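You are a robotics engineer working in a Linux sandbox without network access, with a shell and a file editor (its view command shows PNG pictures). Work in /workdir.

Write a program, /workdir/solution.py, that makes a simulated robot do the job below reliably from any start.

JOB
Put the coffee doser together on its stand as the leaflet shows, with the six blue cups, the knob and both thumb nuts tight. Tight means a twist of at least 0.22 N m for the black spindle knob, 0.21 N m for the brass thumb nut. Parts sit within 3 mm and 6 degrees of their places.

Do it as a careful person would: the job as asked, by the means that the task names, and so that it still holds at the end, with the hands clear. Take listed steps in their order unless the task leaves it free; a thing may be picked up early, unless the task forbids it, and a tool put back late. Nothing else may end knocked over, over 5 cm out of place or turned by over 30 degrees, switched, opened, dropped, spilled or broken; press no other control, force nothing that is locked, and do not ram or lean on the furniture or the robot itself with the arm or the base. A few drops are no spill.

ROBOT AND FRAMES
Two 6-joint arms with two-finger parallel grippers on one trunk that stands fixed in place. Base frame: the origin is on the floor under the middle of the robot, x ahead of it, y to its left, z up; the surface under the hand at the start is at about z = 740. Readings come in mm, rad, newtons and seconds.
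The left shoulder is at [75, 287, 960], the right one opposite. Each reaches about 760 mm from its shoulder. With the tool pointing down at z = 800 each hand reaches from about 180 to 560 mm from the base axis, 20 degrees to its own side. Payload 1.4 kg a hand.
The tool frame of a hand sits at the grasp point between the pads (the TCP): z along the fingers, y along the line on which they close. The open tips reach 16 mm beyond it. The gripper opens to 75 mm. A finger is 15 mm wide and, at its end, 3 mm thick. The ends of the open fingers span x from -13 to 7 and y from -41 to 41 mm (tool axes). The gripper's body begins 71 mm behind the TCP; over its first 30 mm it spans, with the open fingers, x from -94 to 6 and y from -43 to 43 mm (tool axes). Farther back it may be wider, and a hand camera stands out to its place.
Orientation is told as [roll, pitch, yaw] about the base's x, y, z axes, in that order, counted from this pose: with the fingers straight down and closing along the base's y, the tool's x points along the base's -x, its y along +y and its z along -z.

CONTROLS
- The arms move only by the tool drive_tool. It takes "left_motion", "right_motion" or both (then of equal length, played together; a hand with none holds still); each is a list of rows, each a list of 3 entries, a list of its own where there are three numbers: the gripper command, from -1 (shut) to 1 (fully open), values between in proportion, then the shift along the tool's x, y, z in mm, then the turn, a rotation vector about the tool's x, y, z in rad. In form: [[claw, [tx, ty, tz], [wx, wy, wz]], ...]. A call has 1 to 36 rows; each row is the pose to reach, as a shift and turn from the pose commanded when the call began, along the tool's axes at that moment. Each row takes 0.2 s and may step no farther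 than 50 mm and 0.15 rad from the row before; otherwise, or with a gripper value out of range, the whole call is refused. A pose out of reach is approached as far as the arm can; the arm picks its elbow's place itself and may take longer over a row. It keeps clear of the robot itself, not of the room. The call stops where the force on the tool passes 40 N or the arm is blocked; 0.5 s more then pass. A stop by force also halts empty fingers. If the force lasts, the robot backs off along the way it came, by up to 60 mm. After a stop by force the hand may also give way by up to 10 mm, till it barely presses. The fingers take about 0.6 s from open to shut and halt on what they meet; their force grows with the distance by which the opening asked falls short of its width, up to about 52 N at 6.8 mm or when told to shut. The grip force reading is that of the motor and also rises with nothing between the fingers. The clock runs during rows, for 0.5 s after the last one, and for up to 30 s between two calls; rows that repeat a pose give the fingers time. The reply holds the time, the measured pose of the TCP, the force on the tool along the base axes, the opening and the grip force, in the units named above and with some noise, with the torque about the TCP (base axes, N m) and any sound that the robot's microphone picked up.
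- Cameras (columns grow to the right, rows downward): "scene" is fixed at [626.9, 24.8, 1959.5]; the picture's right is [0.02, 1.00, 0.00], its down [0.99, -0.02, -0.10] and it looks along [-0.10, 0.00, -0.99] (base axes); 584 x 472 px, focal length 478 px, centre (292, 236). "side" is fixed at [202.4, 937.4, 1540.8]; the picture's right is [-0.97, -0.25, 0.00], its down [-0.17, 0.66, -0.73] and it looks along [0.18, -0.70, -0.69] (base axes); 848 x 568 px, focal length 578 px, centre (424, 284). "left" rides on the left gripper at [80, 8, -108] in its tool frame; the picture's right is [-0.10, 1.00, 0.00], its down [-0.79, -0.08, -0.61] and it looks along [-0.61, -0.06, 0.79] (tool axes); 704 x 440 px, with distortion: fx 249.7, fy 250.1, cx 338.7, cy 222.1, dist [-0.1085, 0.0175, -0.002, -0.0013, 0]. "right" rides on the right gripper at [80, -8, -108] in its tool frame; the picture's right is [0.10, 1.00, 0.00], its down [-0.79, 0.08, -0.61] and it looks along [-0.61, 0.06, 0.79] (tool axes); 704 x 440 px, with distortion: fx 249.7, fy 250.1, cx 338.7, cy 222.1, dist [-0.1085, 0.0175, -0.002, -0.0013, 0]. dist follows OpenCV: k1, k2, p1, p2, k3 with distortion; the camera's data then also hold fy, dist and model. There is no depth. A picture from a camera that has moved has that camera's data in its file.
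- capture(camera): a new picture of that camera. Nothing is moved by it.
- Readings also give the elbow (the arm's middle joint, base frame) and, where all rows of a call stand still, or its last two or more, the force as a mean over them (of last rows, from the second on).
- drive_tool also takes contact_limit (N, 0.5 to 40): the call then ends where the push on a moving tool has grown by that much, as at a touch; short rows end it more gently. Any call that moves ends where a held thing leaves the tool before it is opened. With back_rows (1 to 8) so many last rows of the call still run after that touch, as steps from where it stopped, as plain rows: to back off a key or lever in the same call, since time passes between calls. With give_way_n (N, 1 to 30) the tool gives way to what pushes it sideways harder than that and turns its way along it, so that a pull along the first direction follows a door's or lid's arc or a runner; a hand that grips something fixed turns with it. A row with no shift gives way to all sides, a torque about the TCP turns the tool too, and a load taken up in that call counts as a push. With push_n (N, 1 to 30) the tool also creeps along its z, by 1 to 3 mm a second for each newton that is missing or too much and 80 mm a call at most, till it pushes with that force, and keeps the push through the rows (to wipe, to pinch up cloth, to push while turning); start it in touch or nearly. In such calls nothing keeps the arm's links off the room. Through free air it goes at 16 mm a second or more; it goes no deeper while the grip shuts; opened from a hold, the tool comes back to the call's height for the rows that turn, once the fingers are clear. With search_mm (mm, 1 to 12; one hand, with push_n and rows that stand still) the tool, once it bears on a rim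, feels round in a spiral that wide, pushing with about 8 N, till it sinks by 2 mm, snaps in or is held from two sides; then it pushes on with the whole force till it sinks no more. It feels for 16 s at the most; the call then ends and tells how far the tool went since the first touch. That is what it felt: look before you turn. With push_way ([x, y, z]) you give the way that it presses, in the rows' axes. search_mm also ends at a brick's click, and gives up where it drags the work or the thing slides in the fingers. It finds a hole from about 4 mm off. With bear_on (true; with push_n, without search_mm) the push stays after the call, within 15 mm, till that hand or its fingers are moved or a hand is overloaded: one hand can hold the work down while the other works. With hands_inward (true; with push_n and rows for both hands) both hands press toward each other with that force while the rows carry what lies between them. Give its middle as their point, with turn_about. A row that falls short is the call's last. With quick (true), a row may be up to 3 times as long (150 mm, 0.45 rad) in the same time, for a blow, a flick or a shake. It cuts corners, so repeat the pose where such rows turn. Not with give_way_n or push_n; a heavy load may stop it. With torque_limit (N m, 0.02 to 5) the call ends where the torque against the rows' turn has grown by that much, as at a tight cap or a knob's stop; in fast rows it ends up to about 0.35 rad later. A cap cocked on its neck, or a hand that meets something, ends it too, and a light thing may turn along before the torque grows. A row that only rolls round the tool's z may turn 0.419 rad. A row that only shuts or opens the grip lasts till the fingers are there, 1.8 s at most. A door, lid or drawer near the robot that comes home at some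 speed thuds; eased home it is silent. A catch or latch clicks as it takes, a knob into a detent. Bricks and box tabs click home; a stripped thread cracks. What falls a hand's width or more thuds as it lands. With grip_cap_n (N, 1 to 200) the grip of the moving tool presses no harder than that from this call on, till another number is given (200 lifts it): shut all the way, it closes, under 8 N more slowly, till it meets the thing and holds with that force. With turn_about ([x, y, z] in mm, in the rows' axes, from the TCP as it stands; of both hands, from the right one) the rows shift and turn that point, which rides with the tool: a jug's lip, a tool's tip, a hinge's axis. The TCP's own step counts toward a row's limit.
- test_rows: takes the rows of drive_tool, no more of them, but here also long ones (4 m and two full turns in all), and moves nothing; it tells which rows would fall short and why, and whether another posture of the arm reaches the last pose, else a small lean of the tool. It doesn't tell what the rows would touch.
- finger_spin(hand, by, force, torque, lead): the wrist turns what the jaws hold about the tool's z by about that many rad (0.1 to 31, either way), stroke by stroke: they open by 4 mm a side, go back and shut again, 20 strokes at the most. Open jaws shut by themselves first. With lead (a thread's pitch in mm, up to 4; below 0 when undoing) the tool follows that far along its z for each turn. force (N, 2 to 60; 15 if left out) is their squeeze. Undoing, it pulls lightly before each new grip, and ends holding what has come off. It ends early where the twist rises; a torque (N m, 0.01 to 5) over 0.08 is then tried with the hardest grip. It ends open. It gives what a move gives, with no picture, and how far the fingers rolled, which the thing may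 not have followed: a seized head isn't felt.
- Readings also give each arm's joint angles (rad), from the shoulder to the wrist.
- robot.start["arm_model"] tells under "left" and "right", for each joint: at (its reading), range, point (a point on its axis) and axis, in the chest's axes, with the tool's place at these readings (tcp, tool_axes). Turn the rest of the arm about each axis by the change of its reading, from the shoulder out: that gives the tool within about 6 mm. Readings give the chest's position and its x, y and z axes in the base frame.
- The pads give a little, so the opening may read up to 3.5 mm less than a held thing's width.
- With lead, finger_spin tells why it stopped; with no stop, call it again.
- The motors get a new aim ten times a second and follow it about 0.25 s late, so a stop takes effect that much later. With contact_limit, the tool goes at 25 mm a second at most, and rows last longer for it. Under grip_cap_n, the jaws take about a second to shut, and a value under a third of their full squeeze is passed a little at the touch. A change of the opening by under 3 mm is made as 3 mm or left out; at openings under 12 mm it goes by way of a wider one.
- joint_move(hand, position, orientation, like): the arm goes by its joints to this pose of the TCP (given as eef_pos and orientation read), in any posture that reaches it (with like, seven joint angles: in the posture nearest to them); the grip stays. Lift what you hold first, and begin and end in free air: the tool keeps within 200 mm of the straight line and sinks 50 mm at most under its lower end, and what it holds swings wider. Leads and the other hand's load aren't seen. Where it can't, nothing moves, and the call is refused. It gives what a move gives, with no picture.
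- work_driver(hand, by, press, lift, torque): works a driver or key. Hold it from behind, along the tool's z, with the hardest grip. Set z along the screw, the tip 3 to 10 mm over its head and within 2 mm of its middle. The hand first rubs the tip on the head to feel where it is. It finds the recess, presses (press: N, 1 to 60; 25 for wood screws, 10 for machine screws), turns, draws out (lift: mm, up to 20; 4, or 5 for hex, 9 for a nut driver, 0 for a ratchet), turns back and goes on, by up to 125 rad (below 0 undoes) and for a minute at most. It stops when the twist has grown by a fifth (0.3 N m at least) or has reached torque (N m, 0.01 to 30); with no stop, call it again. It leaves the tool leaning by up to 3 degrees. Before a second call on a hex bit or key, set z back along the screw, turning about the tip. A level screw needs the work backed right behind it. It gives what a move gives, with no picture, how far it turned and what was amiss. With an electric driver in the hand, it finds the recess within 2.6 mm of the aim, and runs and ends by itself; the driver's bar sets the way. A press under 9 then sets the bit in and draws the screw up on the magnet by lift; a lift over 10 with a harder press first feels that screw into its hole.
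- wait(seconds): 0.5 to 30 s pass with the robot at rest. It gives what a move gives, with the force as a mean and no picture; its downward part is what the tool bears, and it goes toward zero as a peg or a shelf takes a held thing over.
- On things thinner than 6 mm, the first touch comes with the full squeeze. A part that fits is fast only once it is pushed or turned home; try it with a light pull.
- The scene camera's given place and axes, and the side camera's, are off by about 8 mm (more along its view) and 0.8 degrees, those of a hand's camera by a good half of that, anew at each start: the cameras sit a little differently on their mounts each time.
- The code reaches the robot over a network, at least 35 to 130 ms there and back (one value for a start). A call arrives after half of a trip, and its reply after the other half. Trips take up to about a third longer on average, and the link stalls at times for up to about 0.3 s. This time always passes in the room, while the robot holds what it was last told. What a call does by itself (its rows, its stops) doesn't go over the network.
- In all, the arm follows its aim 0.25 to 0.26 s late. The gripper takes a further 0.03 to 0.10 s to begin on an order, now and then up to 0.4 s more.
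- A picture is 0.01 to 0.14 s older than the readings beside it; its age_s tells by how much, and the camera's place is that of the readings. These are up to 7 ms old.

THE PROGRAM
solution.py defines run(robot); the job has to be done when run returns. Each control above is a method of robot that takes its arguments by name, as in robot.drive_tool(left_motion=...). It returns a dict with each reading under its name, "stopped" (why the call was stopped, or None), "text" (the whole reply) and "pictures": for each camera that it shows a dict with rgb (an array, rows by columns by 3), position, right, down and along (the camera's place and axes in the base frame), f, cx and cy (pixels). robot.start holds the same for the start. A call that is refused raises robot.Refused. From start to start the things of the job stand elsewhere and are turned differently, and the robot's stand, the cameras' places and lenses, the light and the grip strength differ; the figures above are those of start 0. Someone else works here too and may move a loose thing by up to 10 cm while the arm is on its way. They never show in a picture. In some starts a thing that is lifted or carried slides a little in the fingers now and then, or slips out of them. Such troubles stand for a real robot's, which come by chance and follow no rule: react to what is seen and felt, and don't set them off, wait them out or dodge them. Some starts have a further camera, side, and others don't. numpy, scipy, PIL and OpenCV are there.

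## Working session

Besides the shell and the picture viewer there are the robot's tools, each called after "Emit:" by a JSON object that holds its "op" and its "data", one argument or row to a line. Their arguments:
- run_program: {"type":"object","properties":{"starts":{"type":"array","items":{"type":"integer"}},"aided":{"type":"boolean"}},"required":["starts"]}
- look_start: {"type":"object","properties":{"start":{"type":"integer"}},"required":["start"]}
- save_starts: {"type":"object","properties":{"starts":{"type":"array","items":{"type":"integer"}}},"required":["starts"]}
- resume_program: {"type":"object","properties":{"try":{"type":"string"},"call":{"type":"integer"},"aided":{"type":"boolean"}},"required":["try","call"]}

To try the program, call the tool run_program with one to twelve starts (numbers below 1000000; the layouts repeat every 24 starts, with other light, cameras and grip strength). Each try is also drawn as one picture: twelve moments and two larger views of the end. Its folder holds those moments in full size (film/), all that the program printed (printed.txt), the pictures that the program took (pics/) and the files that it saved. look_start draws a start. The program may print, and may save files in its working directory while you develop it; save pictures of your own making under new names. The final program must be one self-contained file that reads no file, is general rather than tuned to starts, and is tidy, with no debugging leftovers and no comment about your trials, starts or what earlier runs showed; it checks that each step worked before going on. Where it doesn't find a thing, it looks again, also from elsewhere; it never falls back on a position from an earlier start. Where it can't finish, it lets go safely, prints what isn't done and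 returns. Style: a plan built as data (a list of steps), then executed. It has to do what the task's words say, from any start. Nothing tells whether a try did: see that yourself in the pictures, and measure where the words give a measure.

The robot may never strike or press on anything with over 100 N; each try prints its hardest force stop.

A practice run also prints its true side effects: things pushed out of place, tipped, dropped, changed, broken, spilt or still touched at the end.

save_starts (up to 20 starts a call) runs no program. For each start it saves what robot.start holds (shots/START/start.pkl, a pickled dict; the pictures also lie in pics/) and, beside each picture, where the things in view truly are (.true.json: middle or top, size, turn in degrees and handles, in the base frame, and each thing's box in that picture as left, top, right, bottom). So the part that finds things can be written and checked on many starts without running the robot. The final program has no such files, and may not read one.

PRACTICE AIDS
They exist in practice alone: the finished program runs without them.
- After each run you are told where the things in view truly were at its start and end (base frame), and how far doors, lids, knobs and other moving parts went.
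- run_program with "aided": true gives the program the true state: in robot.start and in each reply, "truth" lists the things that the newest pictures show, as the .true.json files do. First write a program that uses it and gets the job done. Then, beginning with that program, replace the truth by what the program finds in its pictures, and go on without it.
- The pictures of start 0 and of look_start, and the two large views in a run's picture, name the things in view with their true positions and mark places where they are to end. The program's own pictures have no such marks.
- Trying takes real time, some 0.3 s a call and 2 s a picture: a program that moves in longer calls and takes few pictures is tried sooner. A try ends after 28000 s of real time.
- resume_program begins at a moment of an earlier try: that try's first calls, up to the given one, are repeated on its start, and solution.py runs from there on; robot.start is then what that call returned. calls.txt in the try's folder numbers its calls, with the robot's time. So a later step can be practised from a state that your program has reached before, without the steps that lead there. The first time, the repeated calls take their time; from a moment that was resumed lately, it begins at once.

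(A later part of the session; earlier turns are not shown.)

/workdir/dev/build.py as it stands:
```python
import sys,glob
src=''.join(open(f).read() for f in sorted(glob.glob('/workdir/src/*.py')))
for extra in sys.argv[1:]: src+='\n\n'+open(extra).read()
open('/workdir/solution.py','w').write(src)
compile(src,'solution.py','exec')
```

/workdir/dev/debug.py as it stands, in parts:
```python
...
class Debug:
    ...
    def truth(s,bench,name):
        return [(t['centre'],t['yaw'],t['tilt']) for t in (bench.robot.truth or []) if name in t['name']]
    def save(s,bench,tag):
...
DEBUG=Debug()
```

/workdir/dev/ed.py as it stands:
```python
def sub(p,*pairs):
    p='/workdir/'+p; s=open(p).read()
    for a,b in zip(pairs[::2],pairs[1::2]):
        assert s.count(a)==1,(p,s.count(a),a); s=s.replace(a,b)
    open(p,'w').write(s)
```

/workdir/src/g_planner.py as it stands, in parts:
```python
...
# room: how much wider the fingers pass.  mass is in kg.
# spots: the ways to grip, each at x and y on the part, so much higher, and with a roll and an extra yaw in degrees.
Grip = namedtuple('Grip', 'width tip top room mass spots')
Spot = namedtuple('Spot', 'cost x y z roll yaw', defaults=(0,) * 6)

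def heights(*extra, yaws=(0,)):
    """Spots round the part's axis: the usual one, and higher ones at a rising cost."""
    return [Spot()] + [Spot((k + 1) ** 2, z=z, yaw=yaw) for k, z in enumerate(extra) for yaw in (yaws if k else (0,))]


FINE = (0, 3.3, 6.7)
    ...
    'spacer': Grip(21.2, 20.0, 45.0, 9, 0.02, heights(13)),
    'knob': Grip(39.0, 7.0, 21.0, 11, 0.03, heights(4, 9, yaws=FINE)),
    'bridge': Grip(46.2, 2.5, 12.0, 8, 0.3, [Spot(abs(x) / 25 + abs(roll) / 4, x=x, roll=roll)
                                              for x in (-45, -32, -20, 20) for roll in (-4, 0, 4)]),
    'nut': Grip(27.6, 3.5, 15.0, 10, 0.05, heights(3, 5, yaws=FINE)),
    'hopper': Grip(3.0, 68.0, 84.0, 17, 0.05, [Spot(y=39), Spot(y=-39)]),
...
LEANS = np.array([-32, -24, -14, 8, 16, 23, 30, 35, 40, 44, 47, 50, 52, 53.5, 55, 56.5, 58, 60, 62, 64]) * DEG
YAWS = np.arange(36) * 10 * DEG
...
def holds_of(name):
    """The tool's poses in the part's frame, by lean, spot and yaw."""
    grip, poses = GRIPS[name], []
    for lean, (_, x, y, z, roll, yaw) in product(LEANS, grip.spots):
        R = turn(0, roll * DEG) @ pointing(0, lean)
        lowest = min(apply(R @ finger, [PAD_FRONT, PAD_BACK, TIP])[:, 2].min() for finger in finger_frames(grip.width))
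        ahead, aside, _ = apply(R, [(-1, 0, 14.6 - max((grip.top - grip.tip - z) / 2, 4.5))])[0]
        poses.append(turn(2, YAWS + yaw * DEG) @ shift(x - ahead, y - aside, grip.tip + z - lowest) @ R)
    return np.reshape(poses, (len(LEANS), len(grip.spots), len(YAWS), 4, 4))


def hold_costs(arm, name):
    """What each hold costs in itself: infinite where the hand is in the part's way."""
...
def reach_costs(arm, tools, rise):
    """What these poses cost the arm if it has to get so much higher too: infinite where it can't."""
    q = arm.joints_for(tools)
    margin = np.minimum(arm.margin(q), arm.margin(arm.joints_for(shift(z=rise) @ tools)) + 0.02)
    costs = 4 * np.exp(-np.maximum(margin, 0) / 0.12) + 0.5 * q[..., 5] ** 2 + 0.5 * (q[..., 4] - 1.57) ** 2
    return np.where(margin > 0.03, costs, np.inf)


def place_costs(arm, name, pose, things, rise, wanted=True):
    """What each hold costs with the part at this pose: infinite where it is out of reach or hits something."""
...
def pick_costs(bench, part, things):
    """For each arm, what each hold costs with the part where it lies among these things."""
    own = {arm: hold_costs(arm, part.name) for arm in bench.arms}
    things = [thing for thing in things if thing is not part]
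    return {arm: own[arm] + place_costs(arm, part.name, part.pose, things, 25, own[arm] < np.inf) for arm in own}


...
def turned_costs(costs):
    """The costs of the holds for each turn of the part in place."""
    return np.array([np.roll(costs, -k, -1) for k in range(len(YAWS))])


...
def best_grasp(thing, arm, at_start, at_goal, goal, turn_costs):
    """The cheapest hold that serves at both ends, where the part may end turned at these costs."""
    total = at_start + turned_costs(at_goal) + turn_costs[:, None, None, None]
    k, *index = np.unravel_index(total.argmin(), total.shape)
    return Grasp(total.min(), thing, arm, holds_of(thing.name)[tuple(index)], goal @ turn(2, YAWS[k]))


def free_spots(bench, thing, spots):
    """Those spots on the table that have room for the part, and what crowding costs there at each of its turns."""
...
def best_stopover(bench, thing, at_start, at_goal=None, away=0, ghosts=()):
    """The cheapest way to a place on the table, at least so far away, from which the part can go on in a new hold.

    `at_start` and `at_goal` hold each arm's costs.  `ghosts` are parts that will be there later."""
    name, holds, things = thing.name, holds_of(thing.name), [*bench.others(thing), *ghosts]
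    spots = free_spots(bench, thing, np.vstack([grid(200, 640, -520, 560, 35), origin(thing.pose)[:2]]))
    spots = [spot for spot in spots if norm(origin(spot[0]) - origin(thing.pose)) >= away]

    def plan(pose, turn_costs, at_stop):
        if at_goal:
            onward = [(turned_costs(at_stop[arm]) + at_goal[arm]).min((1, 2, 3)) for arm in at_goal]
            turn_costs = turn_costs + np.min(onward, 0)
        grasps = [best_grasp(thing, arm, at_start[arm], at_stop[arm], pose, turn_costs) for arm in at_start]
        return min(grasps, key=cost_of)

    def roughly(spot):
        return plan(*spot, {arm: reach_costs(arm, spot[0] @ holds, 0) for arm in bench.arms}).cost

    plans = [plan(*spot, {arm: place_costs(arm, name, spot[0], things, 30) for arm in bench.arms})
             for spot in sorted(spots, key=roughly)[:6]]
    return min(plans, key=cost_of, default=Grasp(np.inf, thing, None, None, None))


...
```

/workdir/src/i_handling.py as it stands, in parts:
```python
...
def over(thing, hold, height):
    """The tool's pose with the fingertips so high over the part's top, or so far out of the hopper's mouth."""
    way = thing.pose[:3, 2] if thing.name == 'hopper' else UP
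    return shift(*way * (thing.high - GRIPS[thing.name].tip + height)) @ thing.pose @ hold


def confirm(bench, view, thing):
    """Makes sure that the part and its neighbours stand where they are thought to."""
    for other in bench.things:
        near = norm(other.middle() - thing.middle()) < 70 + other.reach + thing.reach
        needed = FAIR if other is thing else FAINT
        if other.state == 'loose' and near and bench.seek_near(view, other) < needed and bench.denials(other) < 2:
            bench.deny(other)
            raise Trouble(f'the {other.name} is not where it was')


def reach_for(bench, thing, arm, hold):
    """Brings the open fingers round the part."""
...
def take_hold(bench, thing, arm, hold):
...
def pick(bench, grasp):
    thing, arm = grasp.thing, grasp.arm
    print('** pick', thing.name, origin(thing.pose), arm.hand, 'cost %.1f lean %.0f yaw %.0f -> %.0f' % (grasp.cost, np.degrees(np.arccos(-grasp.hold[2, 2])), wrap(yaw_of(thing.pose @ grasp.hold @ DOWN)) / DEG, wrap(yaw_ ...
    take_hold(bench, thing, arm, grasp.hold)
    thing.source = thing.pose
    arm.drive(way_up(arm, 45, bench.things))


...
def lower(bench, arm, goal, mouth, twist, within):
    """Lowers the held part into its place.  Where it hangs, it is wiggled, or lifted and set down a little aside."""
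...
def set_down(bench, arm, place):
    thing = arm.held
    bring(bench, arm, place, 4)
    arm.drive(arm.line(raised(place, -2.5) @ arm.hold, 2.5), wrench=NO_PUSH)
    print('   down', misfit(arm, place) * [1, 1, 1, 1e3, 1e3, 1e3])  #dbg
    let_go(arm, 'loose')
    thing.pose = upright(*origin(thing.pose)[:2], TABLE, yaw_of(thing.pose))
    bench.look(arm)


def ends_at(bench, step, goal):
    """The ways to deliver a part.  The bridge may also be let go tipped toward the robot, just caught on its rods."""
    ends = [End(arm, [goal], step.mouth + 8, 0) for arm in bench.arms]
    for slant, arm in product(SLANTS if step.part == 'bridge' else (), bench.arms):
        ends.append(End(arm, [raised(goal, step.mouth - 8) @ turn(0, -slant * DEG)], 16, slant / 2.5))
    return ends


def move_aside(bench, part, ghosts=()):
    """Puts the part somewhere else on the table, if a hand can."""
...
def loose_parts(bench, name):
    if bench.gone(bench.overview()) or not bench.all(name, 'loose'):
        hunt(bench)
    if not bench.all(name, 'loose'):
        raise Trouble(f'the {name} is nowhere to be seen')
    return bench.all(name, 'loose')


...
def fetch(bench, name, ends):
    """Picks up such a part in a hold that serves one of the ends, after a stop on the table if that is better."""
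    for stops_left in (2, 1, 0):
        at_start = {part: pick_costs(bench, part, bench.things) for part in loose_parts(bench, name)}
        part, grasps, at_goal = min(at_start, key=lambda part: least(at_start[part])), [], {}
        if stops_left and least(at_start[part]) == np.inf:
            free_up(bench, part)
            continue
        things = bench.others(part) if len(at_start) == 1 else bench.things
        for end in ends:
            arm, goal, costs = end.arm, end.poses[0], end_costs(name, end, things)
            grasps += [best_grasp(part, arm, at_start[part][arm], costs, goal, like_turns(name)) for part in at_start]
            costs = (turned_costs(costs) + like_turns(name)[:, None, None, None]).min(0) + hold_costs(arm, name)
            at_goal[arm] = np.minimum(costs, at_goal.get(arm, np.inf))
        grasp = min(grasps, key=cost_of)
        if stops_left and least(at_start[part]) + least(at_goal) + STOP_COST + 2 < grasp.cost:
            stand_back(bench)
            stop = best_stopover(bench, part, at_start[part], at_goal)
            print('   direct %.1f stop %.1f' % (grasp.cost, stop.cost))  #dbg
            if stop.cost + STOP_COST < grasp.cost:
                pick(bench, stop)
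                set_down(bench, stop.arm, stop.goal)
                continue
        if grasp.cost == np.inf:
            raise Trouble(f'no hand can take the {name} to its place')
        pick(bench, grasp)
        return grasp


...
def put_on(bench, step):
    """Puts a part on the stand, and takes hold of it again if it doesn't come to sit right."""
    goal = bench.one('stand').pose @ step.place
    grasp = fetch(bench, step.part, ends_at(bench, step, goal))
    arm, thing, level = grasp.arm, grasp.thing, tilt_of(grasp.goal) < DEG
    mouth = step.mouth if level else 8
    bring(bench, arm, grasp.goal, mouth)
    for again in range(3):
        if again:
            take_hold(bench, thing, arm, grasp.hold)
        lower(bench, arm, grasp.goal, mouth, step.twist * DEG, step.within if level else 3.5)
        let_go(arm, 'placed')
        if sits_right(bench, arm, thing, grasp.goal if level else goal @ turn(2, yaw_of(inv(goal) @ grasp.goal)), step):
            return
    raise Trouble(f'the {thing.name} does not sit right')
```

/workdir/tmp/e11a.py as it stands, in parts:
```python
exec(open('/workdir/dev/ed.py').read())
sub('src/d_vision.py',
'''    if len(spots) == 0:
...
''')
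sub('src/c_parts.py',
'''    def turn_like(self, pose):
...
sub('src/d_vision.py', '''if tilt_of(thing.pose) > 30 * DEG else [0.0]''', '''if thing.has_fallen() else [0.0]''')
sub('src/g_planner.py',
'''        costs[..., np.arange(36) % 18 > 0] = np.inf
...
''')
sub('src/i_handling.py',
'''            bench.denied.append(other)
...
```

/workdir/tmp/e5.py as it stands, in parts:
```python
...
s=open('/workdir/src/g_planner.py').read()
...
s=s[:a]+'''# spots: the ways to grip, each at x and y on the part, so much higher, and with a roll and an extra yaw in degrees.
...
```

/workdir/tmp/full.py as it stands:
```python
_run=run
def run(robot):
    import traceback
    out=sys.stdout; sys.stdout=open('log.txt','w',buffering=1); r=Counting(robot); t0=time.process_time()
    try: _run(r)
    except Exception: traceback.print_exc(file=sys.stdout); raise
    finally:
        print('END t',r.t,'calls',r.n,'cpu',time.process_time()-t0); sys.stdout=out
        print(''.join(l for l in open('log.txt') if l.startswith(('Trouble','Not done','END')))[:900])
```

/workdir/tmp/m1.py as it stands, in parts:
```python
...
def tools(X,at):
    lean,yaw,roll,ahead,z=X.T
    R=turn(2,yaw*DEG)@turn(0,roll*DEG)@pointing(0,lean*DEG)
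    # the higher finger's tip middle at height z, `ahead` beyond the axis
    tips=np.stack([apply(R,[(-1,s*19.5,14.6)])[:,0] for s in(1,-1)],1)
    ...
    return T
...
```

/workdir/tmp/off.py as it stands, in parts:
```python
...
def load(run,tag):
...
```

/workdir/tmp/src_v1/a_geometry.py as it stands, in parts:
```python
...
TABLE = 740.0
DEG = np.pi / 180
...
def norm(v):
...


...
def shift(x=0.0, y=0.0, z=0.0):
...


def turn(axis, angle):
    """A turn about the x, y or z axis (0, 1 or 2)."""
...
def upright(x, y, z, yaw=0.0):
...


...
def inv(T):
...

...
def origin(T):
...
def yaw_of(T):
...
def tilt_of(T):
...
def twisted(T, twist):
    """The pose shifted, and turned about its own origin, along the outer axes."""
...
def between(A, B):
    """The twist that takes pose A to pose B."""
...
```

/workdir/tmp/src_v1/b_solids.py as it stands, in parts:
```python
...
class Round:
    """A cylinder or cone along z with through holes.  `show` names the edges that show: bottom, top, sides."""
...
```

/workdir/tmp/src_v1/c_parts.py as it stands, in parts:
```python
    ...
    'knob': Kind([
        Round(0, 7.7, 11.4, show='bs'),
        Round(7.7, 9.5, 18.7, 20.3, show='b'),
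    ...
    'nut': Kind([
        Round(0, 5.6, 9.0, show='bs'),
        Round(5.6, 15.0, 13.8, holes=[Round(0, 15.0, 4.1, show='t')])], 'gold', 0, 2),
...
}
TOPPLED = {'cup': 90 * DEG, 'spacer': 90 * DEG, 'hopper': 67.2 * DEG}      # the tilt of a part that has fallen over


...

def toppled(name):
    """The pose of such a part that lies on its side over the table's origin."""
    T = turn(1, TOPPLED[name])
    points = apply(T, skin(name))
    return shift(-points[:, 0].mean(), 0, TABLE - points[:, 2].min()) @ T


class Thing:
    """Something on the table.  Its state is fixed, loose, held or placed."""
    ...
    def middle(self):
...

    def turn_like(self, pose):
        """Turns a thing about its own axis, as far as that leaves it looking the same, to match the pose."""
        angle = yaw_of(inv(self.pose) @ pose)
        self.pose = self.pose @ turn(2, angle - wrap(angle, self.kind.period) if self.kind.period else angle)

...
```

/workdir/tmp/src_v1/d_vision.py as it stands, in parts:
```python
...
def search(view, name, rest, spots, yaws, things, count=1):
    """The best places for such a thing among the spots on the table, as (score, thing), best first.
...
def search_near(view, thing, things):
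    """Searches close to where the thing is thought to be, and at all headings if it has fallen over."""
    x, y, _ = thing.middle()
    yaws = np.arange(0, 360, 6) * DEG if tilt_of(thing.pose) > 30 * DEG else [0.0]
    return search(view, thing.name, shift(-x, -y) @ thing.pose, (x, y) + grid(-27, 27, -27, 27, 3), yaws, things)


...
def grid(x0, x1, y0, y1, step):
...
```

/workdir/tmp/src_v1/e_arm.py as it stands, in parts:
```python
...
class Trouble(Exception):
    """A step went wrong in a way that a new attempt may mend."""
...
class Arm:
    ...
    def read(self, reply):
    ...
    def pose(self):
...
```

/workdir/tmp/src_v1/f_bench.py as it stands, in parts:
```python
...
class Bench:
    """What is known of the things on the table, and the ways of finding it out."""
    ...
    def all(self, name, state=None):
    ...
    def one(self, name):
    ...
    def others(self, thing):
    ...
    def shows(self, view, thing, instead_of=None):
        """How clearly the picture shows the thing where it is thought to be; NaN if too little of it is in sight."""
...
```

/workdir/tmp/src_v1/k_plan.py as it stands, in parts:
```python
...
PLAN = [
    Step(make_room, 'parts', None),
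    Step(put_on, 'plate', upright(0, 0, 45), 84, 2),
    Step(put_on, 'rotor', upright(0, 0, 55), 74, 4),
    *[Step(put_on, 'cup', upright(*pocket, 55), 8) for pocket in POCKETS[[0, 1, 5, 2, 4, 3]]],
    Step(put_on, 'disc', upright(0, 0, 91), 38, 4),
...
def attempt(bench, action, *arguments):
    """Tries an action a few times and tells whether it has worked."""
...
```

```bash
cd /workdir; cat runs/042_start4{05,07,11}/printed.txt; grep -n "^Trouble\|^\*\* pick\|find" runs/046_start474/log.txt | grep -B1 -A4 "Trouble" | cut -c1-200; for s in 405 407 411; do echo $s; grep -n "joint_move" runs/042_start$s/calls.txt | awk '{printf "%s:%s ",$2,$1}'; echo; done
```

```text
Trouble: the left arm was stopped: stopped in row 7 (left hand): the held thing left the tool; the commanded pose is now the measured one
Trouble: the left arm was stopped: stopped in row 5 (left hand): the held thing left the tool; the commanded pose is now the measured one
Trouble: the cup is not where it was
Trouble: the left arm was stopped: stopped in row 6 (left hand): the held thing left the tool; the commanded pose is now the measured one
551:** pick nut [446.4   1.2 740. ] right cost 2.2 lean 44 yaw 30 -> 20 [-5.9 -3.4 17.5] to [624.6 -50.5 861. ] tilt 0 -> 0 t 2018
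628:Trouble: the right arm was stopped: stopped in row 3 (right hand): the held thing left the tool; the commanded pose is now the measured one
629:   find holder [(2.17, [632.7, -244.0, 740.0], 0)]
656:Trouble: the right arm was stopped: stopped in row 4 (right hand): the held thing left the tool; the commanded pose is now the measured one
805:** pick hopper [375.3 498.5 740. ] left cost 2.3 lean 47 yaw 30 -> -40 [-39.4  -1.3  81.6] to [624.4  46.5 842. ] tilt 0 -> 0 t 2712
825:** pick lid [ 786.8 -319.8  740. ] right cost 6.3 lean 60 yaw -0 -> 30 [-8.8  0.  33. ] to [624.4  46.5 919. ] tilt 0 -> 0 t 2763
405
6.2:2:2 11.5:4:4 143.0:50:50 143.7:51:51 1031.0:421:421 1415.0:523:523 1801.5:620:620 1894.0:664:664 1894.8:665:665 
407
5.7:2:2 11.0:4:4 1033.3:425:425 1453.6:545:545 1475.1:557:557 1476.0:558:558 1854.0:664:664 1940.4:712:712 1941.3:713:713 
411
5.3:2:2 10.5:4:4 344.4:162:162 345.2:163:163 991.5:398:398 1059.5:433:433 1060.3:434:434 1424.2:524:524 1805.2:613:613 1884.2:653:653 1885.1:654:654 
```

```bash
cd /workdir; sed -n 615,665p runs/046_start474/log.txt | cut -c1-220; for s in 405 407 411; do ls runs/042_start$s/pics | grep png | tr '\n' ' ' | sed 's/.png//g' > tmp/l$s.txt; done; cut -c1-700 tmp/l405.txt; echo; tr ' ' '\n' < tmp/l407.txt | awk -F_ '$1>570 && $1<630' | tr '\n' ' '; echo;  tr ' ' '\n' < tmp/l411.txt | awk -F_ '$1>150 && $1<200 || $1>450 && $1<500' | tr '\n' ' '
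```

```text
   twist 0.21 0.08 yaw -13.3 [  7.6 -21.3  22.4  -9.6  38.5  27.7] [ -1.7   1.4 -10.   -1.   -2.6   5.8] 26.0
   twist 0.24 0.13 yaw -15.5 [  8.8 -22.5  25.2 -12.8  42.1  32.8] [ -1.7   1.4 -10.   -1.   -2.6   5.8] 26.0
   twist 0.21 0.15 yaw -17.9 [  9.3 -21.8  23.3 -10.1  42.9  34.6] [ -1.7   1.4 -10.   -1.   -2.6   5.8] 26.0
   twist 0.32 0.16 yaw -20.3 [  9.7 -19.7  16.1  -0.3  43.6  35.3] [ -1.7   1.4 -10.   -1.   -2.6   5.8] 26.0
   twist 0.27 0.21 yaw -22.5 [ 11.1 -21.8  20.2  -4.8  48.8  41. ] [ -1.7   1.4 -10.   -1.   -2.6   5.8] 26.0
   twist 0.37 0.20 yaw -25.0 [ 11.1 -20.5  17.3  -0.6  47.4  40. ] [ -1.7   1.4 -10.   -1.   -2.6   5.8] 26.0
   twist 0.38 0.24 yaw -27.4 [ 10.3 -19.3  16.2   1.   45.5  44.2] [ -1.7   1.4 -10.   -1.   -2.6   5.8] 26.1
   twist 0.39 0.27 yaw -29.8 [ 10.8 -20.7  18.4   0.3  47.1  46.8] [ -1.7   1.4 -10.   -1.   -2.6   5.8] 26.1
   twist 0.43 0.34 yaw -31.8 [ 12.6 -22.3  21.7  -2.3  53.3  53.8] [ -1.7   1.4 -10.   -1.   -2.6   5.8] 26.1
   twist 0.42 0.26 yaw -35.0 [ 11.5 -20.9  15.4  10.3  44.5  45.5] [ -1.7   1.4 -10.   -1.   -2.6   5.8] 26.2
   twist 0.33 0.31 yaw -37.3 [ 11.3 -20.6  16.   24.4  44.   50.8] [ -1.7   1.4 -10.   -1.   -2.6   5.8] 26.2
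   twist 0.36 0.29 yaw -39.9 [ 11.2 -21.9  20.1  21.9  41.9  48.9] [ -1.7   1.4 -10.   -1.   -2.6   5.8] 26.2
   [831 drive_tool] stopped in row 3 (right hand): the held thing left the tool; the commanded pose is now the measured one
Trouble: the right arm was stopped: stopped in row 3 (right hand): the held thing left the tool; the commanded pose is now the measured one
   find holder [(2.17, [632.7, -244.0, 740.0], 0)]
** stroke right cost 10.2 lean 52 [ 70. -20.] t 2425.3
   look#841 r d [-0.1 -0.8  0.3] [-3.1 -0.3 -0.4] sta0.77 pla0.76 dis0.73 rot0.73 bri0.72 cup0.75 cup0.79 cup0.86 cup0.83 cup0.73 kno0.73 nut0.68 nut0.62 spa0.77
   look#843 r d [-0.3 -0.1 -0.2] [ 0.5  0.9 -0.3] sta0.65 pla0.78 dis0.75 rot0.70 bri0.72 cup0.73 cup0.85 cup0.81 cup0.86 cup0.73 kno0.65 nut0.71 spa0.79
   settle [ 0.3 -0.2 -1.1 -2.6  1.9 -1.4]
   [844 drive_tool] stopped in row 3 (right hand): the torque grew by the amount asked; the commanded pose is now the measured one
   stroke yaw 70 gap 26.3 [-5.4, -1.0, -1.3] [0.16, 0.16, 0.07] [-0.6 -0.4  0.6  5.4 -3.8  0. ]
   look#846 r d [0.5 0.1 0.1] [-0.3 -0.6 -1.5] sta0.67 pla0.75 dis0.74 rot0.70 bri0.68 cup0.71 cup0.85 cup0.77 cup0.77 cup0.73 kno0.68 nut0.71 spa0.79
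   height 0.0 seen [ 0.1 -0.  -0.5] [ 2.1  0.6  5.1  2.7 -2.5  0. ]
   twist 0.35 0.11 yaw -1.2 [ 10.5 -15.9  26.9 -22.7  31.7  30. ] [-1.6 -0.7  2.  -3.6 -3.2  4.5] 26.3
   twist 0.29 0.19 yaw -3.2 [ 11.1 -13.8  20.4 -15.9  38.2  37.9] [-1.6 -0.7  2.  -3.6 -3.2  4.5] 26.5
   twist 0.31 0.19 yaw -5.6 [ 11.8 -17.9  27.9 -20.6  40.3  37.9] [-1.6 -0.7  2.  -3.6 -3.2  4.5] 26.6
   twist 0.3 0.21 yaw -8.0 [ 11.  -15.1  20.7 -12.6  39.6  39.2] [-1.6 -0.7  2.  -3.6 -3.2  4.5] 26.7
   twist 0.3 0.14 yaw -10.8 [  9.5 -14.4  20.1  -8.9  34.7  32.9] [-1.6 -0.7  2.  -3.6 -3.2  4.5] 26.8
   twist 0.31 0.17 yaw -13.1 [  9.5 -16.7  24.7 -11.4  35.9  35.2] [-1.6 -0.7  2.  -3.6 -3.2  4.5] 26.8
   twist 0.27 0.12 yaw -15.9 [  8.8 -15.2  18.1  -0.   33.1  30.2] [-1.6 -0.7  2.  -3.6 -3.2  4.5] 26.7
   twist 0.29 0.06 yaw -18.7 [  7.8 -15.3  18.7   0.5  28.9  24.9] [-1.6 -0.7  2.  -3.6 -3.2  4.5] 26.6
   twist 0.15 0.06 yaw -21.3 [  7.  -15.8  19.9   0.7  25.5  24.6] [-1.6 -0.7  2.  -3.6 -3.2  4.5] 26.5
   twist 0.05 0.01 yaw -24.1 [  5.6 -17.6  23.7   0.9  20.8  19.3] [-1.6 -0.7  2.  -3.6 -3.2  4.5] 26.2
   twist 0.19 0.07 yaw -26.2 [  7.8 -19.5  26.4  -0.3  28.1  25.1] [-1.6 -0.7  2.  -3.6 -3.2  4.5] 26.0
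   twist 0.24 0.13 yaw -28.4 [  7.2 -17.9  23.3   3.3  28.   31.3] [-1.6 -0.7  2.  -3.6 -3.2  4.5] 25.9
   twist 0.35 0.15 yaw -30.6 [ 10.1 -16.7  16.8  13.1  36.2  33.7] [-1.6 -0.7  2.  -3.6 -3.2  4.5] 26.0
   twist 0.43 0.21 yaw -32.8 [  9.6 -19.2  24.2  19.1  36.9  39.9] [-1.6 -0.7  2.  -3.6 -3.2  4.5] 26.0
   twist 0.37 0.26 yaw -35.0 [ 11.1 -21.7  28.7  16.2  41.6  44.4] [-1.6 -0.7  2.  -3.6 -3.2  4.5] 26.0
   twist 0.42 0.24 yaw -37.7 [ 10.7 -21.3  27.3  19.8  39.2  42.7] [-1.6 -0.7  2.  -3.6 -3.2  4.5] 26.1
   twist 0.37 0.24 yaw -40.3 [  9.7 -20.   20.8  32.   33.8  42.9] [-1.6 -0.7  2.  -3.6 -3.2  4.5] 26.1
   [865 drive_tool] stopped in row 4 (right hand): the held thing left the tool; the commanded pose is now the measured one
Trouble: the right arm was stopped: stopped in row 4 (right hand): the held thing left the tool; the commanded pose is now the measured one
** stroke right cost 10.2 lean 52 [ 70. -20.] t 2483.8
   look#875 r d [-0.3 -0.3  0. ] [0.1 1.2 0.7] sta0.76 pla0.73 dis0.74 rot0.73 bri0.73 cup0.76 cup0.80 cup0.84 cup0.82 cup0.71 kno0.72 nut0.67 nut0.64 spa0.78
   look#877 r d [0.2 0.1 0.2] [ 0.3 -1.5 -1. ] sta0.66 pla0.70 dis0.75 rot0.71 bri0.70 cup0.75 cup0.85 cup0.77 cup0.86 cup0.78 kno0.67 nut0.71 spa0.79
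   settle [-1.7 -0.6 -0.3 -0.6  7.1  3.7]
   [881 drive_tool] stopped in row 4 (right hand): the torque grew by the amount asked; the commanded pose is now the measured one
   stroke yaw 69 gap 26.1 [-6.6, -0.7, -2.4] [0.17, -0.03, -0.11] [ 0.5 -0.2 -0.1  6.  -3.7  0. ]
   look#883 r d [-0.3  0.3 -0.1] [ 0.7 -0.1  0.9] sta0.66 pla0.72 dis0.75 rot0.71 bri0.70 cup0.73 cup0.83 cup0.80 cup0.86 cup0.72 kno0.64 nut0.70 spa0.79
   height 0.0 seen [ 0.1 -0.  -0.6] [-0.4  1.4  1.8  3.7 -0.1  0. ]
   twist 0.37 0.12 yaw -1.2 [  8.9 -16.6  25.4 -20.1  28.9  29.6] [-1.1  1.5  2.3 -3.4 -2.9  3.4] 26.2
000_left 000_right 000_scene 000_side 007_scene 011_right 014_right 016_right 019_right 021_right 024_right 026_right 033_left 036_left 038_left 041_left 043_left 046_left 048_left 051_scene 052_scene 054_left 057_left 059_left 067_scene 068_scene 070_left 073_left 077_left 081_left 083_left 100_left 105_left 106_scene 108_left 110_left 114_left 117_left 119_left 133_left 137_left 138_scene 140_left 143_left 148_left 151_left 154_left 157_left 160_left 167_left 168_scene 170_left 172_left 178_left 181_left 183_left 190_left 191_scene 194_right 196_right 199_right 202_right 204_right 212_right 213_scene 219_left 221_left 225_left 230_left 232_left 238_left 239_scene 242_right 244_right 247_ri

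571_left 591_left 594_scene 596_left 598_left 601_left 608_scene 609_scene 611_left 613_left 616_left 619_left 621_left 626_left 628_left 
153_left 156_left 158_left 166_left 167_scene 169_left 171_left 173_left 177_left 179_left 185_left 186_scene 188_left 195_scene 196_scene 199_left 453_left 455_left 465_left 466_scene 468_left 470_left 472_left 479_scene 480_scene 482_left 484_left 488_left 491_left 493_left 499_left 
```

```bash
cd /workdir; cp -r src tmp/src_v2; cp solution.py tmp/final_v2.py; cat dev/ed.py; cat dev/lib.py; sed -n 1,175p src/f_bench.py
```

```text
def sub(p,*pairs):
    p='/workdir/'+p; s=open(p).read()
    for a,b in zip(pairs[::2],pairs[1::2]):
        assert s.count(a)==1,(p,s.count(a),a); s=s.replace(a,b)
    open(p,'w').write(s)
import glob,sys,pickle,json,time
sys.path.insert(0,'/workdir/dev')
for _f in sorted(glob.glob('/workdir/src/*.py')): exec(compile(open(_f).read(),_f,'exec'))
from mont import mont
np.set_printoptions(precision=2,suppress=True,linewidth=190)
NAMES={'white wear plate':'plate','cup rotor':'rotor','blue dosing cup':'cup','gold top disc':'disc','black spacer':'spacer','hopper bridge':'bridge','clear hopper':'hopper','hopper lid':'lid','black spindle knob':'knob','brass thumb nut':'nut'}
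def truth(s):
    seen={}
    for f in glob.glob(f'/workdir/shots/{s%24}/pics/*.true.json'):
        for t in json.load(open(f))['things']: seen[(t['name'],tuple(t['centre']))]=t
    return [(NAMES[n],np.array(c),t['yaw']) for (n,c),t in seen.items()]
def draw(view,things,scale=1.5,crop=None,label=False,gamma=0.7):
    im=(255*(view.rgb/255.)**gamma).astype(np.uint8)
    im=cv2.resize(im,None,fx=scale,fy=scale,interpolation=cv2.INTER_CUBIC)
    for t in things:
        P,_=visible_edges(view,t,things)
        if not len(P): continue
        uv=np.round((view.pixels(apply(t.pose,P))+.5)*scale-.5).astype(int)
        col=(255,0,255) if t.state=='held' else (255,255,0)
        for u,v in uv: im[v:v+(2 if scale>=2.5 else 1),u:u+2]=col
        if label: cv2.putText(im,t.name,tuple(int(a) for a in uv.max(0)),0,.4,(255,0,0))
    if crop: im=im[int(crop[1]*scale):int(crop[3]*scale),int(crop[0]*scale):int(crop[2]*scale)]
    return np.ascontiguousarray(im)


# ---------------------------------------------------------------- looking at the bench

WORK_AREA = (150, 860, -620, 690)
SURE = {'stand': 1.2, 'leaflet': 1.0, 'holder': 1.75, 'hopper': 1.5}     # scores from which these count as seen
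SURE_BY_HAND = {'hopper': 2.15, 'nut': 2.65}
HEADINGS = {'leaflet': np.arange(-12, 13, 3), 'stand': np.arange(-8, 9, 4), 'bridge': np.arange(0, 180, 6)}
CLEAR, FAIR, FAINT = 2.35, 1.6, 1.1                                      # scores for how well a thing shows
DOUBTS = {'loose': spread(3, 3, 0, 0, 0, 0.04), 'placed': spread(0.4, 0.4, 0.3, 0.003, 0.003, 0.02),
          'held': spread(0.8, 0.8, 0.8, 0.015, 0.015, 0.02)}
SLIDE = spread(5, 0.5, 5, 0.01, 0.1, 0.01)
ASTRAY = spread(10, 10, 10, 0.035, 0.035, 0.02)
Fit = namedtuple('Fit', 'quality camera poses support information')


class Bench:
    """What is known of the things on the table, and the ways of finding it out."""

    def __init__(self, robot):
        self.robot, self.things, self.table_colours = robot, [Thing('trunk', np.eye(4))], {}
        self.arms = [Arm(robot, hand) for hand in SIDE]
        self.denied = []

    def all(self, name, state=None):
        return [thing for thing in self.things if thing.name == name and state in (None, thing.state)]

    def one(self, name):
        return self.all(name)[0]

    def others(self, thing):
        return [other for other in self.things if other is not thing]

    def denials(self, thing):
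        """How often a hand has failed to find such a thing at that place."""
        return sum(other.name == thing.name and norm(other.middle() - thing.middle()) < max(20, thing.size / 2)
                   for other in self.denied)

    def deny(self, thing):
        self.denied.append(thing)
        self.things.remove(thing)

    def picture(self, camera):
        view = View(self.robot.capture(camera=camera)['pictures'][camera])
        if camera not in self.table_colours:
            self.table_colours[camera] = view.measure_table(self.things)
        view.table_colour = self.table_colours[camera]
        return view

    # ---- the scene camera

    def overview(self):
        """A picture of the scene, with the camera's pose fitted to the known things."""
        view = self.picture('scene')
        known = [thing for thing in self.things if thing.name in GRIPS or thing.name == 'stand']
        adjust(view, known, {}, spread(4, 4, 4, 0.004, 0.004, 0.004), (2, 1.5, 1, 1))
        return view

    def standing(self, view, name, spots, things, count):
        rest, yaws = shift(z=TABLE) @ turn(0, 90 * DEG * (name == 'leaflet')), HEADINGS.get(name, np.zeros(1)) * DEG
        if name != 'hopper':
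            return search(view, name, rest, spots, yaws, things, count)
        found = search(view, name, rest, spots, yaws, things, 3)
        hints = found + search(view, 'holder', rest, spots, yaws, things, 3)
        return found + [self.hopper_in_holder(view, origin(hint.pose), things) for _, hint in hints]

    def fallen(self, view, name, spots, things, count):
        rough = search(view, name, toppled(name), spots[::2], np.arange(0, 360, 20) * DEG, things, count)
        return [pair for _, guess in rough for pair in search_near(view, guess, things)]

    def candidates(self, way, views, name, count):
        """Where the pictures may show such things, standing or fallen, besides the known ones: (score, thing)."""
        things, found = [thing for thing in self.things if (name, thing.name) != ('hopper', 'holder')], []
        spots = grid(*WORK_AREA, 7 if name in ('bridge', 'leaflet') else 4)
        for view in views:
            if view.mount is None:
                found += way(view, name, spots, things, count)
            else:
                near = spots[norm(spots - origin(view.pose)[:2]) < 650]
                found += [(self.shown_by(views, thing), thing) for _, thing in way(view, name, near, things, count)]
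        found = [(score - 0.3 * (self.denials(thing) + (way == self.fallen)), thing) for score, thing in found]
        return apart(found, things)

    def find(self, views, name, count):
        """Up to so many new such things, from one picture of the scene or from several of a hand's camera."""
        found = self.candidates(self.standing, views, name, count)
        if name in TOPPLED and sum(score > CLEAR for score, _ in found) < count:
            found = apart(found + self.candidates(self.fallen, views, name, count), [])
        needed = SURE.get(name, 1.8) if views[0].mount is None else SURE_BY_HAND.get(name, 2.4)
        print('   find', name, [(round(float(s), 2), origin(t.pose).round(1).tolist(), round(tilt_of(t.pose) / DEG)) for s, t in found[:count]])  #dbg
        return [thing for score, thing in found[:count] if score > needed]

    def hopper_in_holder(self, view, place, things):
        """The hopper and the holder under it show only dimly, so they are scored together."""
        hopper = Thing('hopper', shift(*place[:2], TABLE + 6))
        score = polish(view, hopper, things, False)
        holder = Thing('holder', shift(*origin(hopper.pose)[:2], TABLE))
        return score + min(polish(view, holder, things, False), 1.4) - 0.8, hopper

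    def missing(self):
        """How many things of each kind have yet to be found."""
        counts = {name: kind.count - len(self.all(name)) for name, kind in KINDS.items()}
        return {name: count for name, count in counts.items() if count > 0}

    def take_stock(self, views):
        for name, count in self.missing().items():
            if views[0].mount is None or name not in ('leaflet', 'holder'):
                self.things += self.find(views, name, count)

    def gone(self, view):
        """The loose things that have left their places, of those that the arms don't hide from the scene camera."""
        eye, links, gone = origin(view.pose), np.vstack([arm.skeleton() for arm in self.arms]), []
        for thing in self.things:
            in_sight = norm(np.cross(unit(thing.middle() - eye), links - eye)).min() > 60 + thing.size
            if thing.state == 'loose' and in_sight:
                probe = Thing(thing.name, thing.pose)
                score = polish(view, probe, self.others(thing), False)
                if score < 0.6 * thing.score - 0.1 or norm(probe.middle() - thing.middle()) > 8:
                    print('   gone', thing.name, origin(thing.pose), round(score, 2), origin(probe.pose))  #dbg
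                    gone.append(thing)
                else:
                    thing.score = score
        return gone

    def survey(self):
        """Forgets the things that are gone, and looks for them anew."""
        view = self.overview()
        for thing in self.gone(view):
            self.things.remove(thing)
        self.take_stock([view])
        self.gone(view)         # notes how well each thing shows

    # ---- the hands' cameras

    def hand_view(self, arm):
        view = self.picture(arm.hand)
        view.mount, view.gap, view.pose = arm.mount, arm.gap, arm.pose() @ arm.mount
        return view

    def shows(self, view, thing, instead_of=None):
        """How clearly the picture shows the thing where it is thought to be; NaN if too little of it is in sight."""
        things = self.others(instead_of or thing)
        if len(visible_edges(view, thing, things)[0]) < 0.3 * len(visible_edges(view, thing, None)[0]) + 4:
            return np.nan
        found = share(adjust(view, [thing], {}, STILL, (1,), things)[0], [thing])
        return likeness(view, thing, np.zeros((1, 3)), things)[0] + 3 * found

    def shown_by(self, views, thing):
        """How clearly the pictures show the thing on the whole; a single one has to show it the better."""
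        return np.nanmean([FAINT] + [self.shows(view, thing) for view in views])

    def seek_near(self, view, thing):
        """How clearly the picture shows the thing, which is moved a little if it shows much better so."""
        score, things = self.shows(view, thing), [other for other in self.others(thing) if other.name != 'holder']
        if score < CLEAR:
            for _, probe in search_near(view, thing, things):
                better = self.shows(view, probe, thing)
                if better > max(score + 0.3, FAIR + 0.4):
                    print('   shifted', between(thing.pose, probe.pose))  #dbg
                    thing.pose, score = probe.pose, better
        return score

    def search_for(self, view, thing, pivot, doubt):
        """Moves the thing about the pivot, within a wide covariance, if the picture shows it clearly better so."""
        things, fits = self.others(thing), []
        for move in (np.eye(4), lock_on(view, [thing], pivot, doubt, things)):
            probe = Thing(thing.name, move @ thing.pose)
            support = adjust(view, [probe], {probe: DOUBTS['held']}, STILL, (2, 1.5, 1, 1), things)[0]
            fits.append((share(support, [probe]), probe.pose))
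        moved = between(pivot, fits[1][1] @ inv(fits[0][1]) @ pivot)
        print('   slide', fits[0][0], fits[1][0], between(fits[0][1], fits[1][1]) * [1, 1, 1, 1e3, 1e3, 1e3]) if fits[1][0] > fits[0][0] + 0.03 else 0  #dbg
        if fits[1][0] > fits[0][0] + 0.06 + 0.02 * min(moved @ np.linalg.solve(doubt + DOUBTS['held'], moved), 10):
            print('   SLID')  #dbg
            thing.pose = fits[1][1]
```

```bash
cd /workdir; cat > tmp/e1.py <<'E'
exec(open('/workdir/dev/ed.py').read())
sub('src/c_parts.py',
"        Round(0, 7.7, 11.4, show='bs'),","        Round(0, 7.7, 11.4, holes=[Round(0, 7.7, 5.0, show='b')], show='bs'),",
"        Round(0, 5.6, 9.0, show='bs'),","        Round(0, 5.6, 9.0, holes=[Round(0, 5.6, 4.1, show='b')], show='bs'),",
"TOPPLED = {'cup': 90 * DEG, 'spacer': 90 * DEG, 'hopper': 67.2 * DEG}      # the tilt of a part that has fallen over\n",
"""TOPPLED = {'cup': 90, 'spacer': 90, 'hopper': 67.2, 'knob': 90, 'nut': 90}      # degrees: the tilt of one on its side
TOP_HEAVY = 'knob', 'nut'                                                       # these may also land upside down
""",
'''def toppled(name):
    """The pose of such a part that lies on its side over the table's origin."""
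    T = turn(1, TOPPLED[name])
''','''def lying(name, tilt):
    """The pose of such a part that lies over the table's origin, tilted by so many degrees."""
    T = turn(1, tilt * DEG)
''',
'''    def turn_like(self, pose):''','''    def tilt(self):
        """0 if it stands upright, 90 if it lies on its side and 180 if it is upside down."""
        return 90 * round(tilt_of(self.pose) / (90 * DEG))

    def turn_like(self, pose):''')
sub('src/d_vision.py',"if tilt_of(thing.pose) > 30 * DEG else [0.0]","if thing.tilt() == 90 else [0.0]")
sub('src/f_bench.py',
"search(view, name, toppled(name), spots[::2]","search(view, name, lying(name, TOPPLED[name]), spots[::2]",
'''    def search_for(self, view, thing, pivot, doubt):''','''    def seek_tilt(self, view, thing):
        """Finds out which way up a top-heavy part lies."""
        place, fits = shift(*thing.middle()[:2]), [(self.shows(view, thing) + 0.25, thing)]
        for tilt in (0, 90, 180):
            found = search_near(view, Thing(thing.name, place @ lying(thing.name, tilt)), self.others(thing))
            fits += [(self.shows(view, probe, thing), probe) for _, probe in found]
        print('   tilts', [(round(float(s), 2), t.tilt()) for s, t in fits])  #dbg
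        thing.pose = max(fits, key=lambda fit: fit[0])[1].pose

    def search_for(self, view, thing, pivot, doubt):''')
sub('src/g_planner.py',
'''# spots: the ways to grip, each at x and y on the part, so much higher, and with a roll and an extra yaw in degrees.
''','''# spots: the ways to grip, each at x and y on the part, so much higher, with a roll and an extra yaw in degrees, and
# for the part standing at a tilt of 0 or 180 degrees.
''',
"Spot = namedtuple('Spot', 'cost x y z roll yaw', defaults=(0,) * 6)","Spot = namedtuple('Spot', 'cost x y z roll yaw tilt', defaults=(0,) * 7)",
"heights(4, 9, yaws=FINE))","heights(4, 9, yaws=FINE) + [Spot(z=-3, tilt=180)])",
"heights(3, 5, yaws=FINE))","heights(3, 5, yaws=FINE) + [Spot(z=-1, tilt=180)])",
"    for lean, (_, x, y, z, roll, yaw) in product(LEANS, grip.spots):","    for lean, (_, x, y, z, roll, yaw, tilt) in product(LEANS, grip.spots):",
"        poses.append(turn(2, YAWS + yaw * DEG) @ shift(x - ahead, y - aside, grip.tip + z - lowest) @ R)",
"""        table = inv(lying(name, tilt)) @ shift(z=TABLE) if tilt else np.eye(4)
        poses.append(turn(2, YAWS + yaw * DEG) @ table @ shift(x - ahead, y - aside, grip.tip + z - lowest) @ R)""",
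"    return np.where(margin > 0.03, costs, np.inf)","    return np.where((margin > 0.03) & (tools[..., 2, 2] < 0), costs, np.inf)",
'''    `at_start` and `at_goal` hold each arm's costs.  `ghosts` are parts that will be there later."""
''','''    `at_start` and `at_goal` hold each arm's costs.  `ghosts` are parts that will be there later.  A part that is
    upside down stays so, unless it is bound for its goal: then it is stood on its rim, which turns it half way over."""
''',
'''    spots = [spot for spot in spots if norm(origin(spot[0]) - origin(thing.pose)) >= away]
''','''    spots = [spot for spot in spots if norm((origin(spot[0]) - origin(thing.pose))[:2]) >= away]
    if thing.tilt() == 180:
        rest = shift(z=-TABLE) @ lying(name, 90 if at_goal else 180)
        spots = [(pose @ turn(2, 2.4 * k) @ rest, costs) for k, (pose, costs) in enumerate(spots)]
''')
sub('src/i_handling.py',
'''    """Makes sure that the part and its neighbours stand where they are thought to."""
''','''    """Makes sure that the part and its neighbours stand where they are thought to."""
    axis = thing.pose[:3, 2]
    if thing.name in TOP_HEAVY and thing.state == 'loose':
        bench.seek_tilt(view, thing)
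''',
'''            raise Trouble(f'the {other.name} is not where it was')
''','''            raise Trouble(f'the {other.name} is not where it was')
    if axis @ thing.pose[:3, 2] < np.cos(20 * DEG):
        raise Trouble(f'the {thing.name} does not lie as it seemed to')
''',
'''    thing.pose = upright(*origin(thing.pose)[:2], TABLE, yaw_of(thing.pose))
''','''    thing.pose, thing.score = twisted(place, between(place, thing.pose) * [1, 1, 0, 0, 0, 1]), -1.0
''',
'''        if grasp.cost == np.inf:
            raise Trouble(f'no hand can take the {name} to its place')
''','''        if grasp.cost == np.inf and stops_left and part.tilt() == 180:
            move_aside(bench, part)
            continue
        if grasp.cost == np.inf:
            raise Trouble(f'no hand can take the {name} to its place')
''',
'''    for again in range(3):
        if again:
            take_hold(bench, thing, arm, grasp.hold)
        lower(''','''    for _ in range(3):
        lower(''',
'''step):
            return
    raise Trouble(f'the {thing.name} does not sit right')''','''step):
            return
        take_hold(bench, thing, arm, grasp.hold)
    raise Trouble(f'the {thing.name} does not sit right')''')
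E
python3 tmp/e1.py; grep -n "toppled(" src/*.py; ls runs | tr '\n' ' '; ls runs/046_start403
```

```text
003_start0 004_start0 005_start0 006_start12 007_start0 008_start0 009_start0 010_start0 011_start0 012_start0 013_start0 014_start0 015_start0 016_start0 017_start0 018_start0 019_start49 019_start50 019_start51 019_start54 019_start55 019_start56 019_start60 019_start61 019_start62 019_start66 019_start67 019_start70 020_start66 021_start66 023_start0 023_start1 023_start19 026_start0 027_start0 028_start194 028_start195 028_start196 028_start197 028_start198 028_start201 028_start202 028_start204 028_start206 028_start211 028_start212 028_start214 029_start202 030_start202 031_start202 032_start202 033_start202 034_start19 035_start212 036_start202 036_start210 036_start211 036_start212 036_start216 036_start217 037_start202 038_start204 038_start210 038_start217 038_start223 038_start224 038_start227 038_start229 038_start231 038_start232 038_start233 038_start237 038_start239 039_start210 040_start204 040_start210 040_start217 040_start241 040_start243 040_start244 040_start245 040_start249 040_start252 040_start253 040_start258 040_start262 041_start210 041_start258 041_start282 041_start306 042_start400 042_start401 042_start402 042_start403 042_start404 042_start405 042_start406 042_start407 042_start408 042_start409 042_start410 042_start411 043_start210 044_start210 045_start210 046_start403 046_start426 046_start450 046_start474 046_start498 046_start522 047_start600 047_start601 047_start602 047_start603 047_start604 047_start605 047_start606 047_start607 047_start608 047_start609 047_start610 047_start611 calls.txt
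drives.pkl
film
film.png
log.txt
looks.pkl
pics
printed.txt
solution.py
state_ready.pkl
state_s01.pkl
state_s02.pkl
state_s03.pkl
state_s04.pkl
state_s05.pkl
state_s06.pkl
state_s07.pkl
state_s08.pkl
state_s09.pkl
state_s10.pkl
state_s11.pkl
state_s12.pkl
state_s13.pkl
state_s14.pkl
state_s15.pkl
state_s16.pkl
state_s17.pkl
state_s18.pkl
state_s19.pkl
state_s20.pkl
state_s21.pkl
```

```bash
cd /workdir; cat > tmp/p7.py <<'E'
# dry planning with upturned nuts and knob
exec(open('/workdir/tmp/off.py').read())
import io,contextlib
class V:
    def pixels(s,P): return P
    def colour_score(s,c,P): return 1.0*(P[...,0]>s.edge)*(P[...,1]<600)
for run in sys.argv[1:]:
    b=load(run,'ready'); b.robot.t=0
    S=b.one('stand').pose; v=V(); v.edge=S[0,3]-273
    out=[]
    def stand_back(b): pass
    b.overview=lambda:v; b.gone=lambda v:[]
    def hunt(b): pass
    def wl(T): return '%.0f'%(np.degrees(np.arccos(-T[2,2]))*np.sign(T[2,0]*-1))
    def pick(b,g):
        g.arm.held=g.thing; out.append('%s%d(%.0f,%.0f):%s%.0f/%s>%s'%(g.thing.name[:3],g.thing.tilt(),*origin(g.thing.pose)[:2],g.arm.hand[0],g.cost,wl(g.thing.pose@g.hold),wl(g.goal@g.hold)))
    def set_down(b,arm,pl): arm.held.pose=pl; arm.held=None
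    t0=time.time()
    for st in PLAN:
        goal=None if st.place is None else S@st.place
        if st.action is not put_on: continue
        l=b.all(st.part,'loose')
        if not l: continue
        if st.part not in TOP_HEAVY:
            l[0].pose=goal; l[0].state='placed'; continue
        for t in l:
            if t.tilt()==0: t.pose=shift(*origin(t.pose)[:2])@lying(t.name,180)
        try:
          with contextlib.redirect_stdout(io.StringIO()):
                g=fetch(b,st.part,ends_at(b,st,goal)); g.thing.pose=goal; g.thing.state='placed'; g.arm.held=None; out.append('|')
        except Trouble as e:
            out.append('!!'+st.part+' '+str(e)[:8]); l[0].pose=goal; l[0].state='placed'
    print('L%d'%(int(run.split('start')[1])%24),' '.join(out),'%.0fs'%(time.time()-t0),flush=True)
E
ls runs/*/state_ready.pkl | sed 's/runs.//;s/.state.*//' | awk -F'start' '{l=$2%24; r[l]=$0} END{for(l in r) print l, r[l]}' | sort -n | awk '{print $2}' > tmp/readys.txt; wc -l tmp/readys.txt; (timeout 560 python3 tmp/p7.py $(head -4 tmp/readys.txt) > tmp/o1.txt 2>&1 & timeout 560 python3 tmp/p7.py $(tail -4 tmp/readys.txt) > tmp/o2.txt 2>&1; wait); cat tmp/o1.txt tmp/o2.txt
```

```text
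24 tmp/readys.txt
L0 kno180(669,179):l9/50>-40 kno90(303,364):l2/-43>47 | nut180(282,-14):l7/50>-40 nut90(308,418):l3/-40>50 | nut180(362,101):l7/50>-40 nut90(308,418):l3/-40>50 | 200s
L1 kno180(326,47):l5/47>-43 kno90(268,364):l2/-43>47 | nut180(306,-45):l6/50>-40 nut90(273,418):l3/-40>50 | nut180(388,128):l6/50>-40 nut90(273,418):l3/-40>50 | 232s
L20 kno180(335,-135):l5/47>-43 kno90(303,434):l3/-43>47 | nut180(307,49):l7/50>-40 nut90(303,362):l3/-40>50 | nut180(276,157):r6/50>-40 nut90(307,-317):r3/-40>50 | 192s
L21 kno180(275,101):l6/47>-43 kno90(264,467):l2/-43>47 | nut180(307,240):l7/50>-40 nut90(265,466):l3/-40>50 | nut180(246,216):r6/50>-40 nut90(270,-338):r2/-40>50 | 240s
```

```bash
cd /workdir; cat > tmp/t8.py <<'E'
def stop_at(bench,thing,tilt,at_goal=None):
    name, holds, things = thing.name, holds_of(thing.name), bench.others(thing)
    at_start=pick_costs(bench,thing,bench.things)
    spots = free_spots(bench, thing, grid(240, 560, -450, 500, 50))
    rest = shift(z=-TABLE) @ lying(name, tilt)
    spots = [(pose @ turn(2, 2.4 * k) @ rest, costs) for k, (pose, costs) in enumerate(spots)]
    def plan(pose, turn_costs, at_stop):
        if at_goal:
            onward = [(turned_costs(at_stop[arm]) + at_goal[arm]).min((1, 2, 3)) for arm in at_goal]
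            turn_costs = turn_costs + np.min(onward, 0)
        return min([best_grasp(thing, arm, at_start[arm], at_stop[arm], pose, turn_costs) for arm in at_start], key=cost_of)
    def roughly(spot):
        return plan(*spot, {arm: reach_costs(arm, spot[0] @ holds, 0) for arm in bench.arms}).cost
    return min([plan(*spot, {arm: place_costs(arm, name, spot[0], things, 30) for arm in bench.arms}) for spot in sorted(spots, key=roughly)[:6]],key=cost_of)
def flip(bench,name):
    part=bench.all(name,'loose')[0]
    if part.tilt()==0:
        stand_back(bench)
        goal={arm:hold_costs(arm,name)+place_costs(arm,name,shift(560,arm.side*300)@lying(name,180),[],30) for arm in bench.arms}
        s=stop_at(bench,part,90,goal); pick(bench,s); set_down(bench,s.arm,s.goal); print('== edge',DEBUG.truth(bench,name),origin(part.pose))
    stand_back(bench); loose_parts(bench,name); print('== edge',DEBUG.truth(bench,name))
    part=max(bench.all(name,'loose'),key=lambda t:t.tilt())
    s=stop_at(bench,part,180); pick(bench,s); set_down(bench,s.arm,s.goal); print('== upturned',DEBUG.truth(bench,name),origin(part.pose))
    bench.things.remove(part); hunt(bench)
def _run(robot):
    bench=Bench(robot); attempt(bench,prepare)
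    for name in ('nut','knob'):
        attempt(bench,flip,name)
    DEBUG.save(bench,'flipped')
    for step in PLAN:
        if step.action is put_on and step.part in TOP_HEAVY:
            attempt(bench,put_on,step); print('== put',step.part,DEBUG.truth(bench,step.part))
    attempt(bench,recover)
E
python3 dev/build.py dev/debug.py tmp/full.py tmp/t8.py
```

```text
(no output)
```

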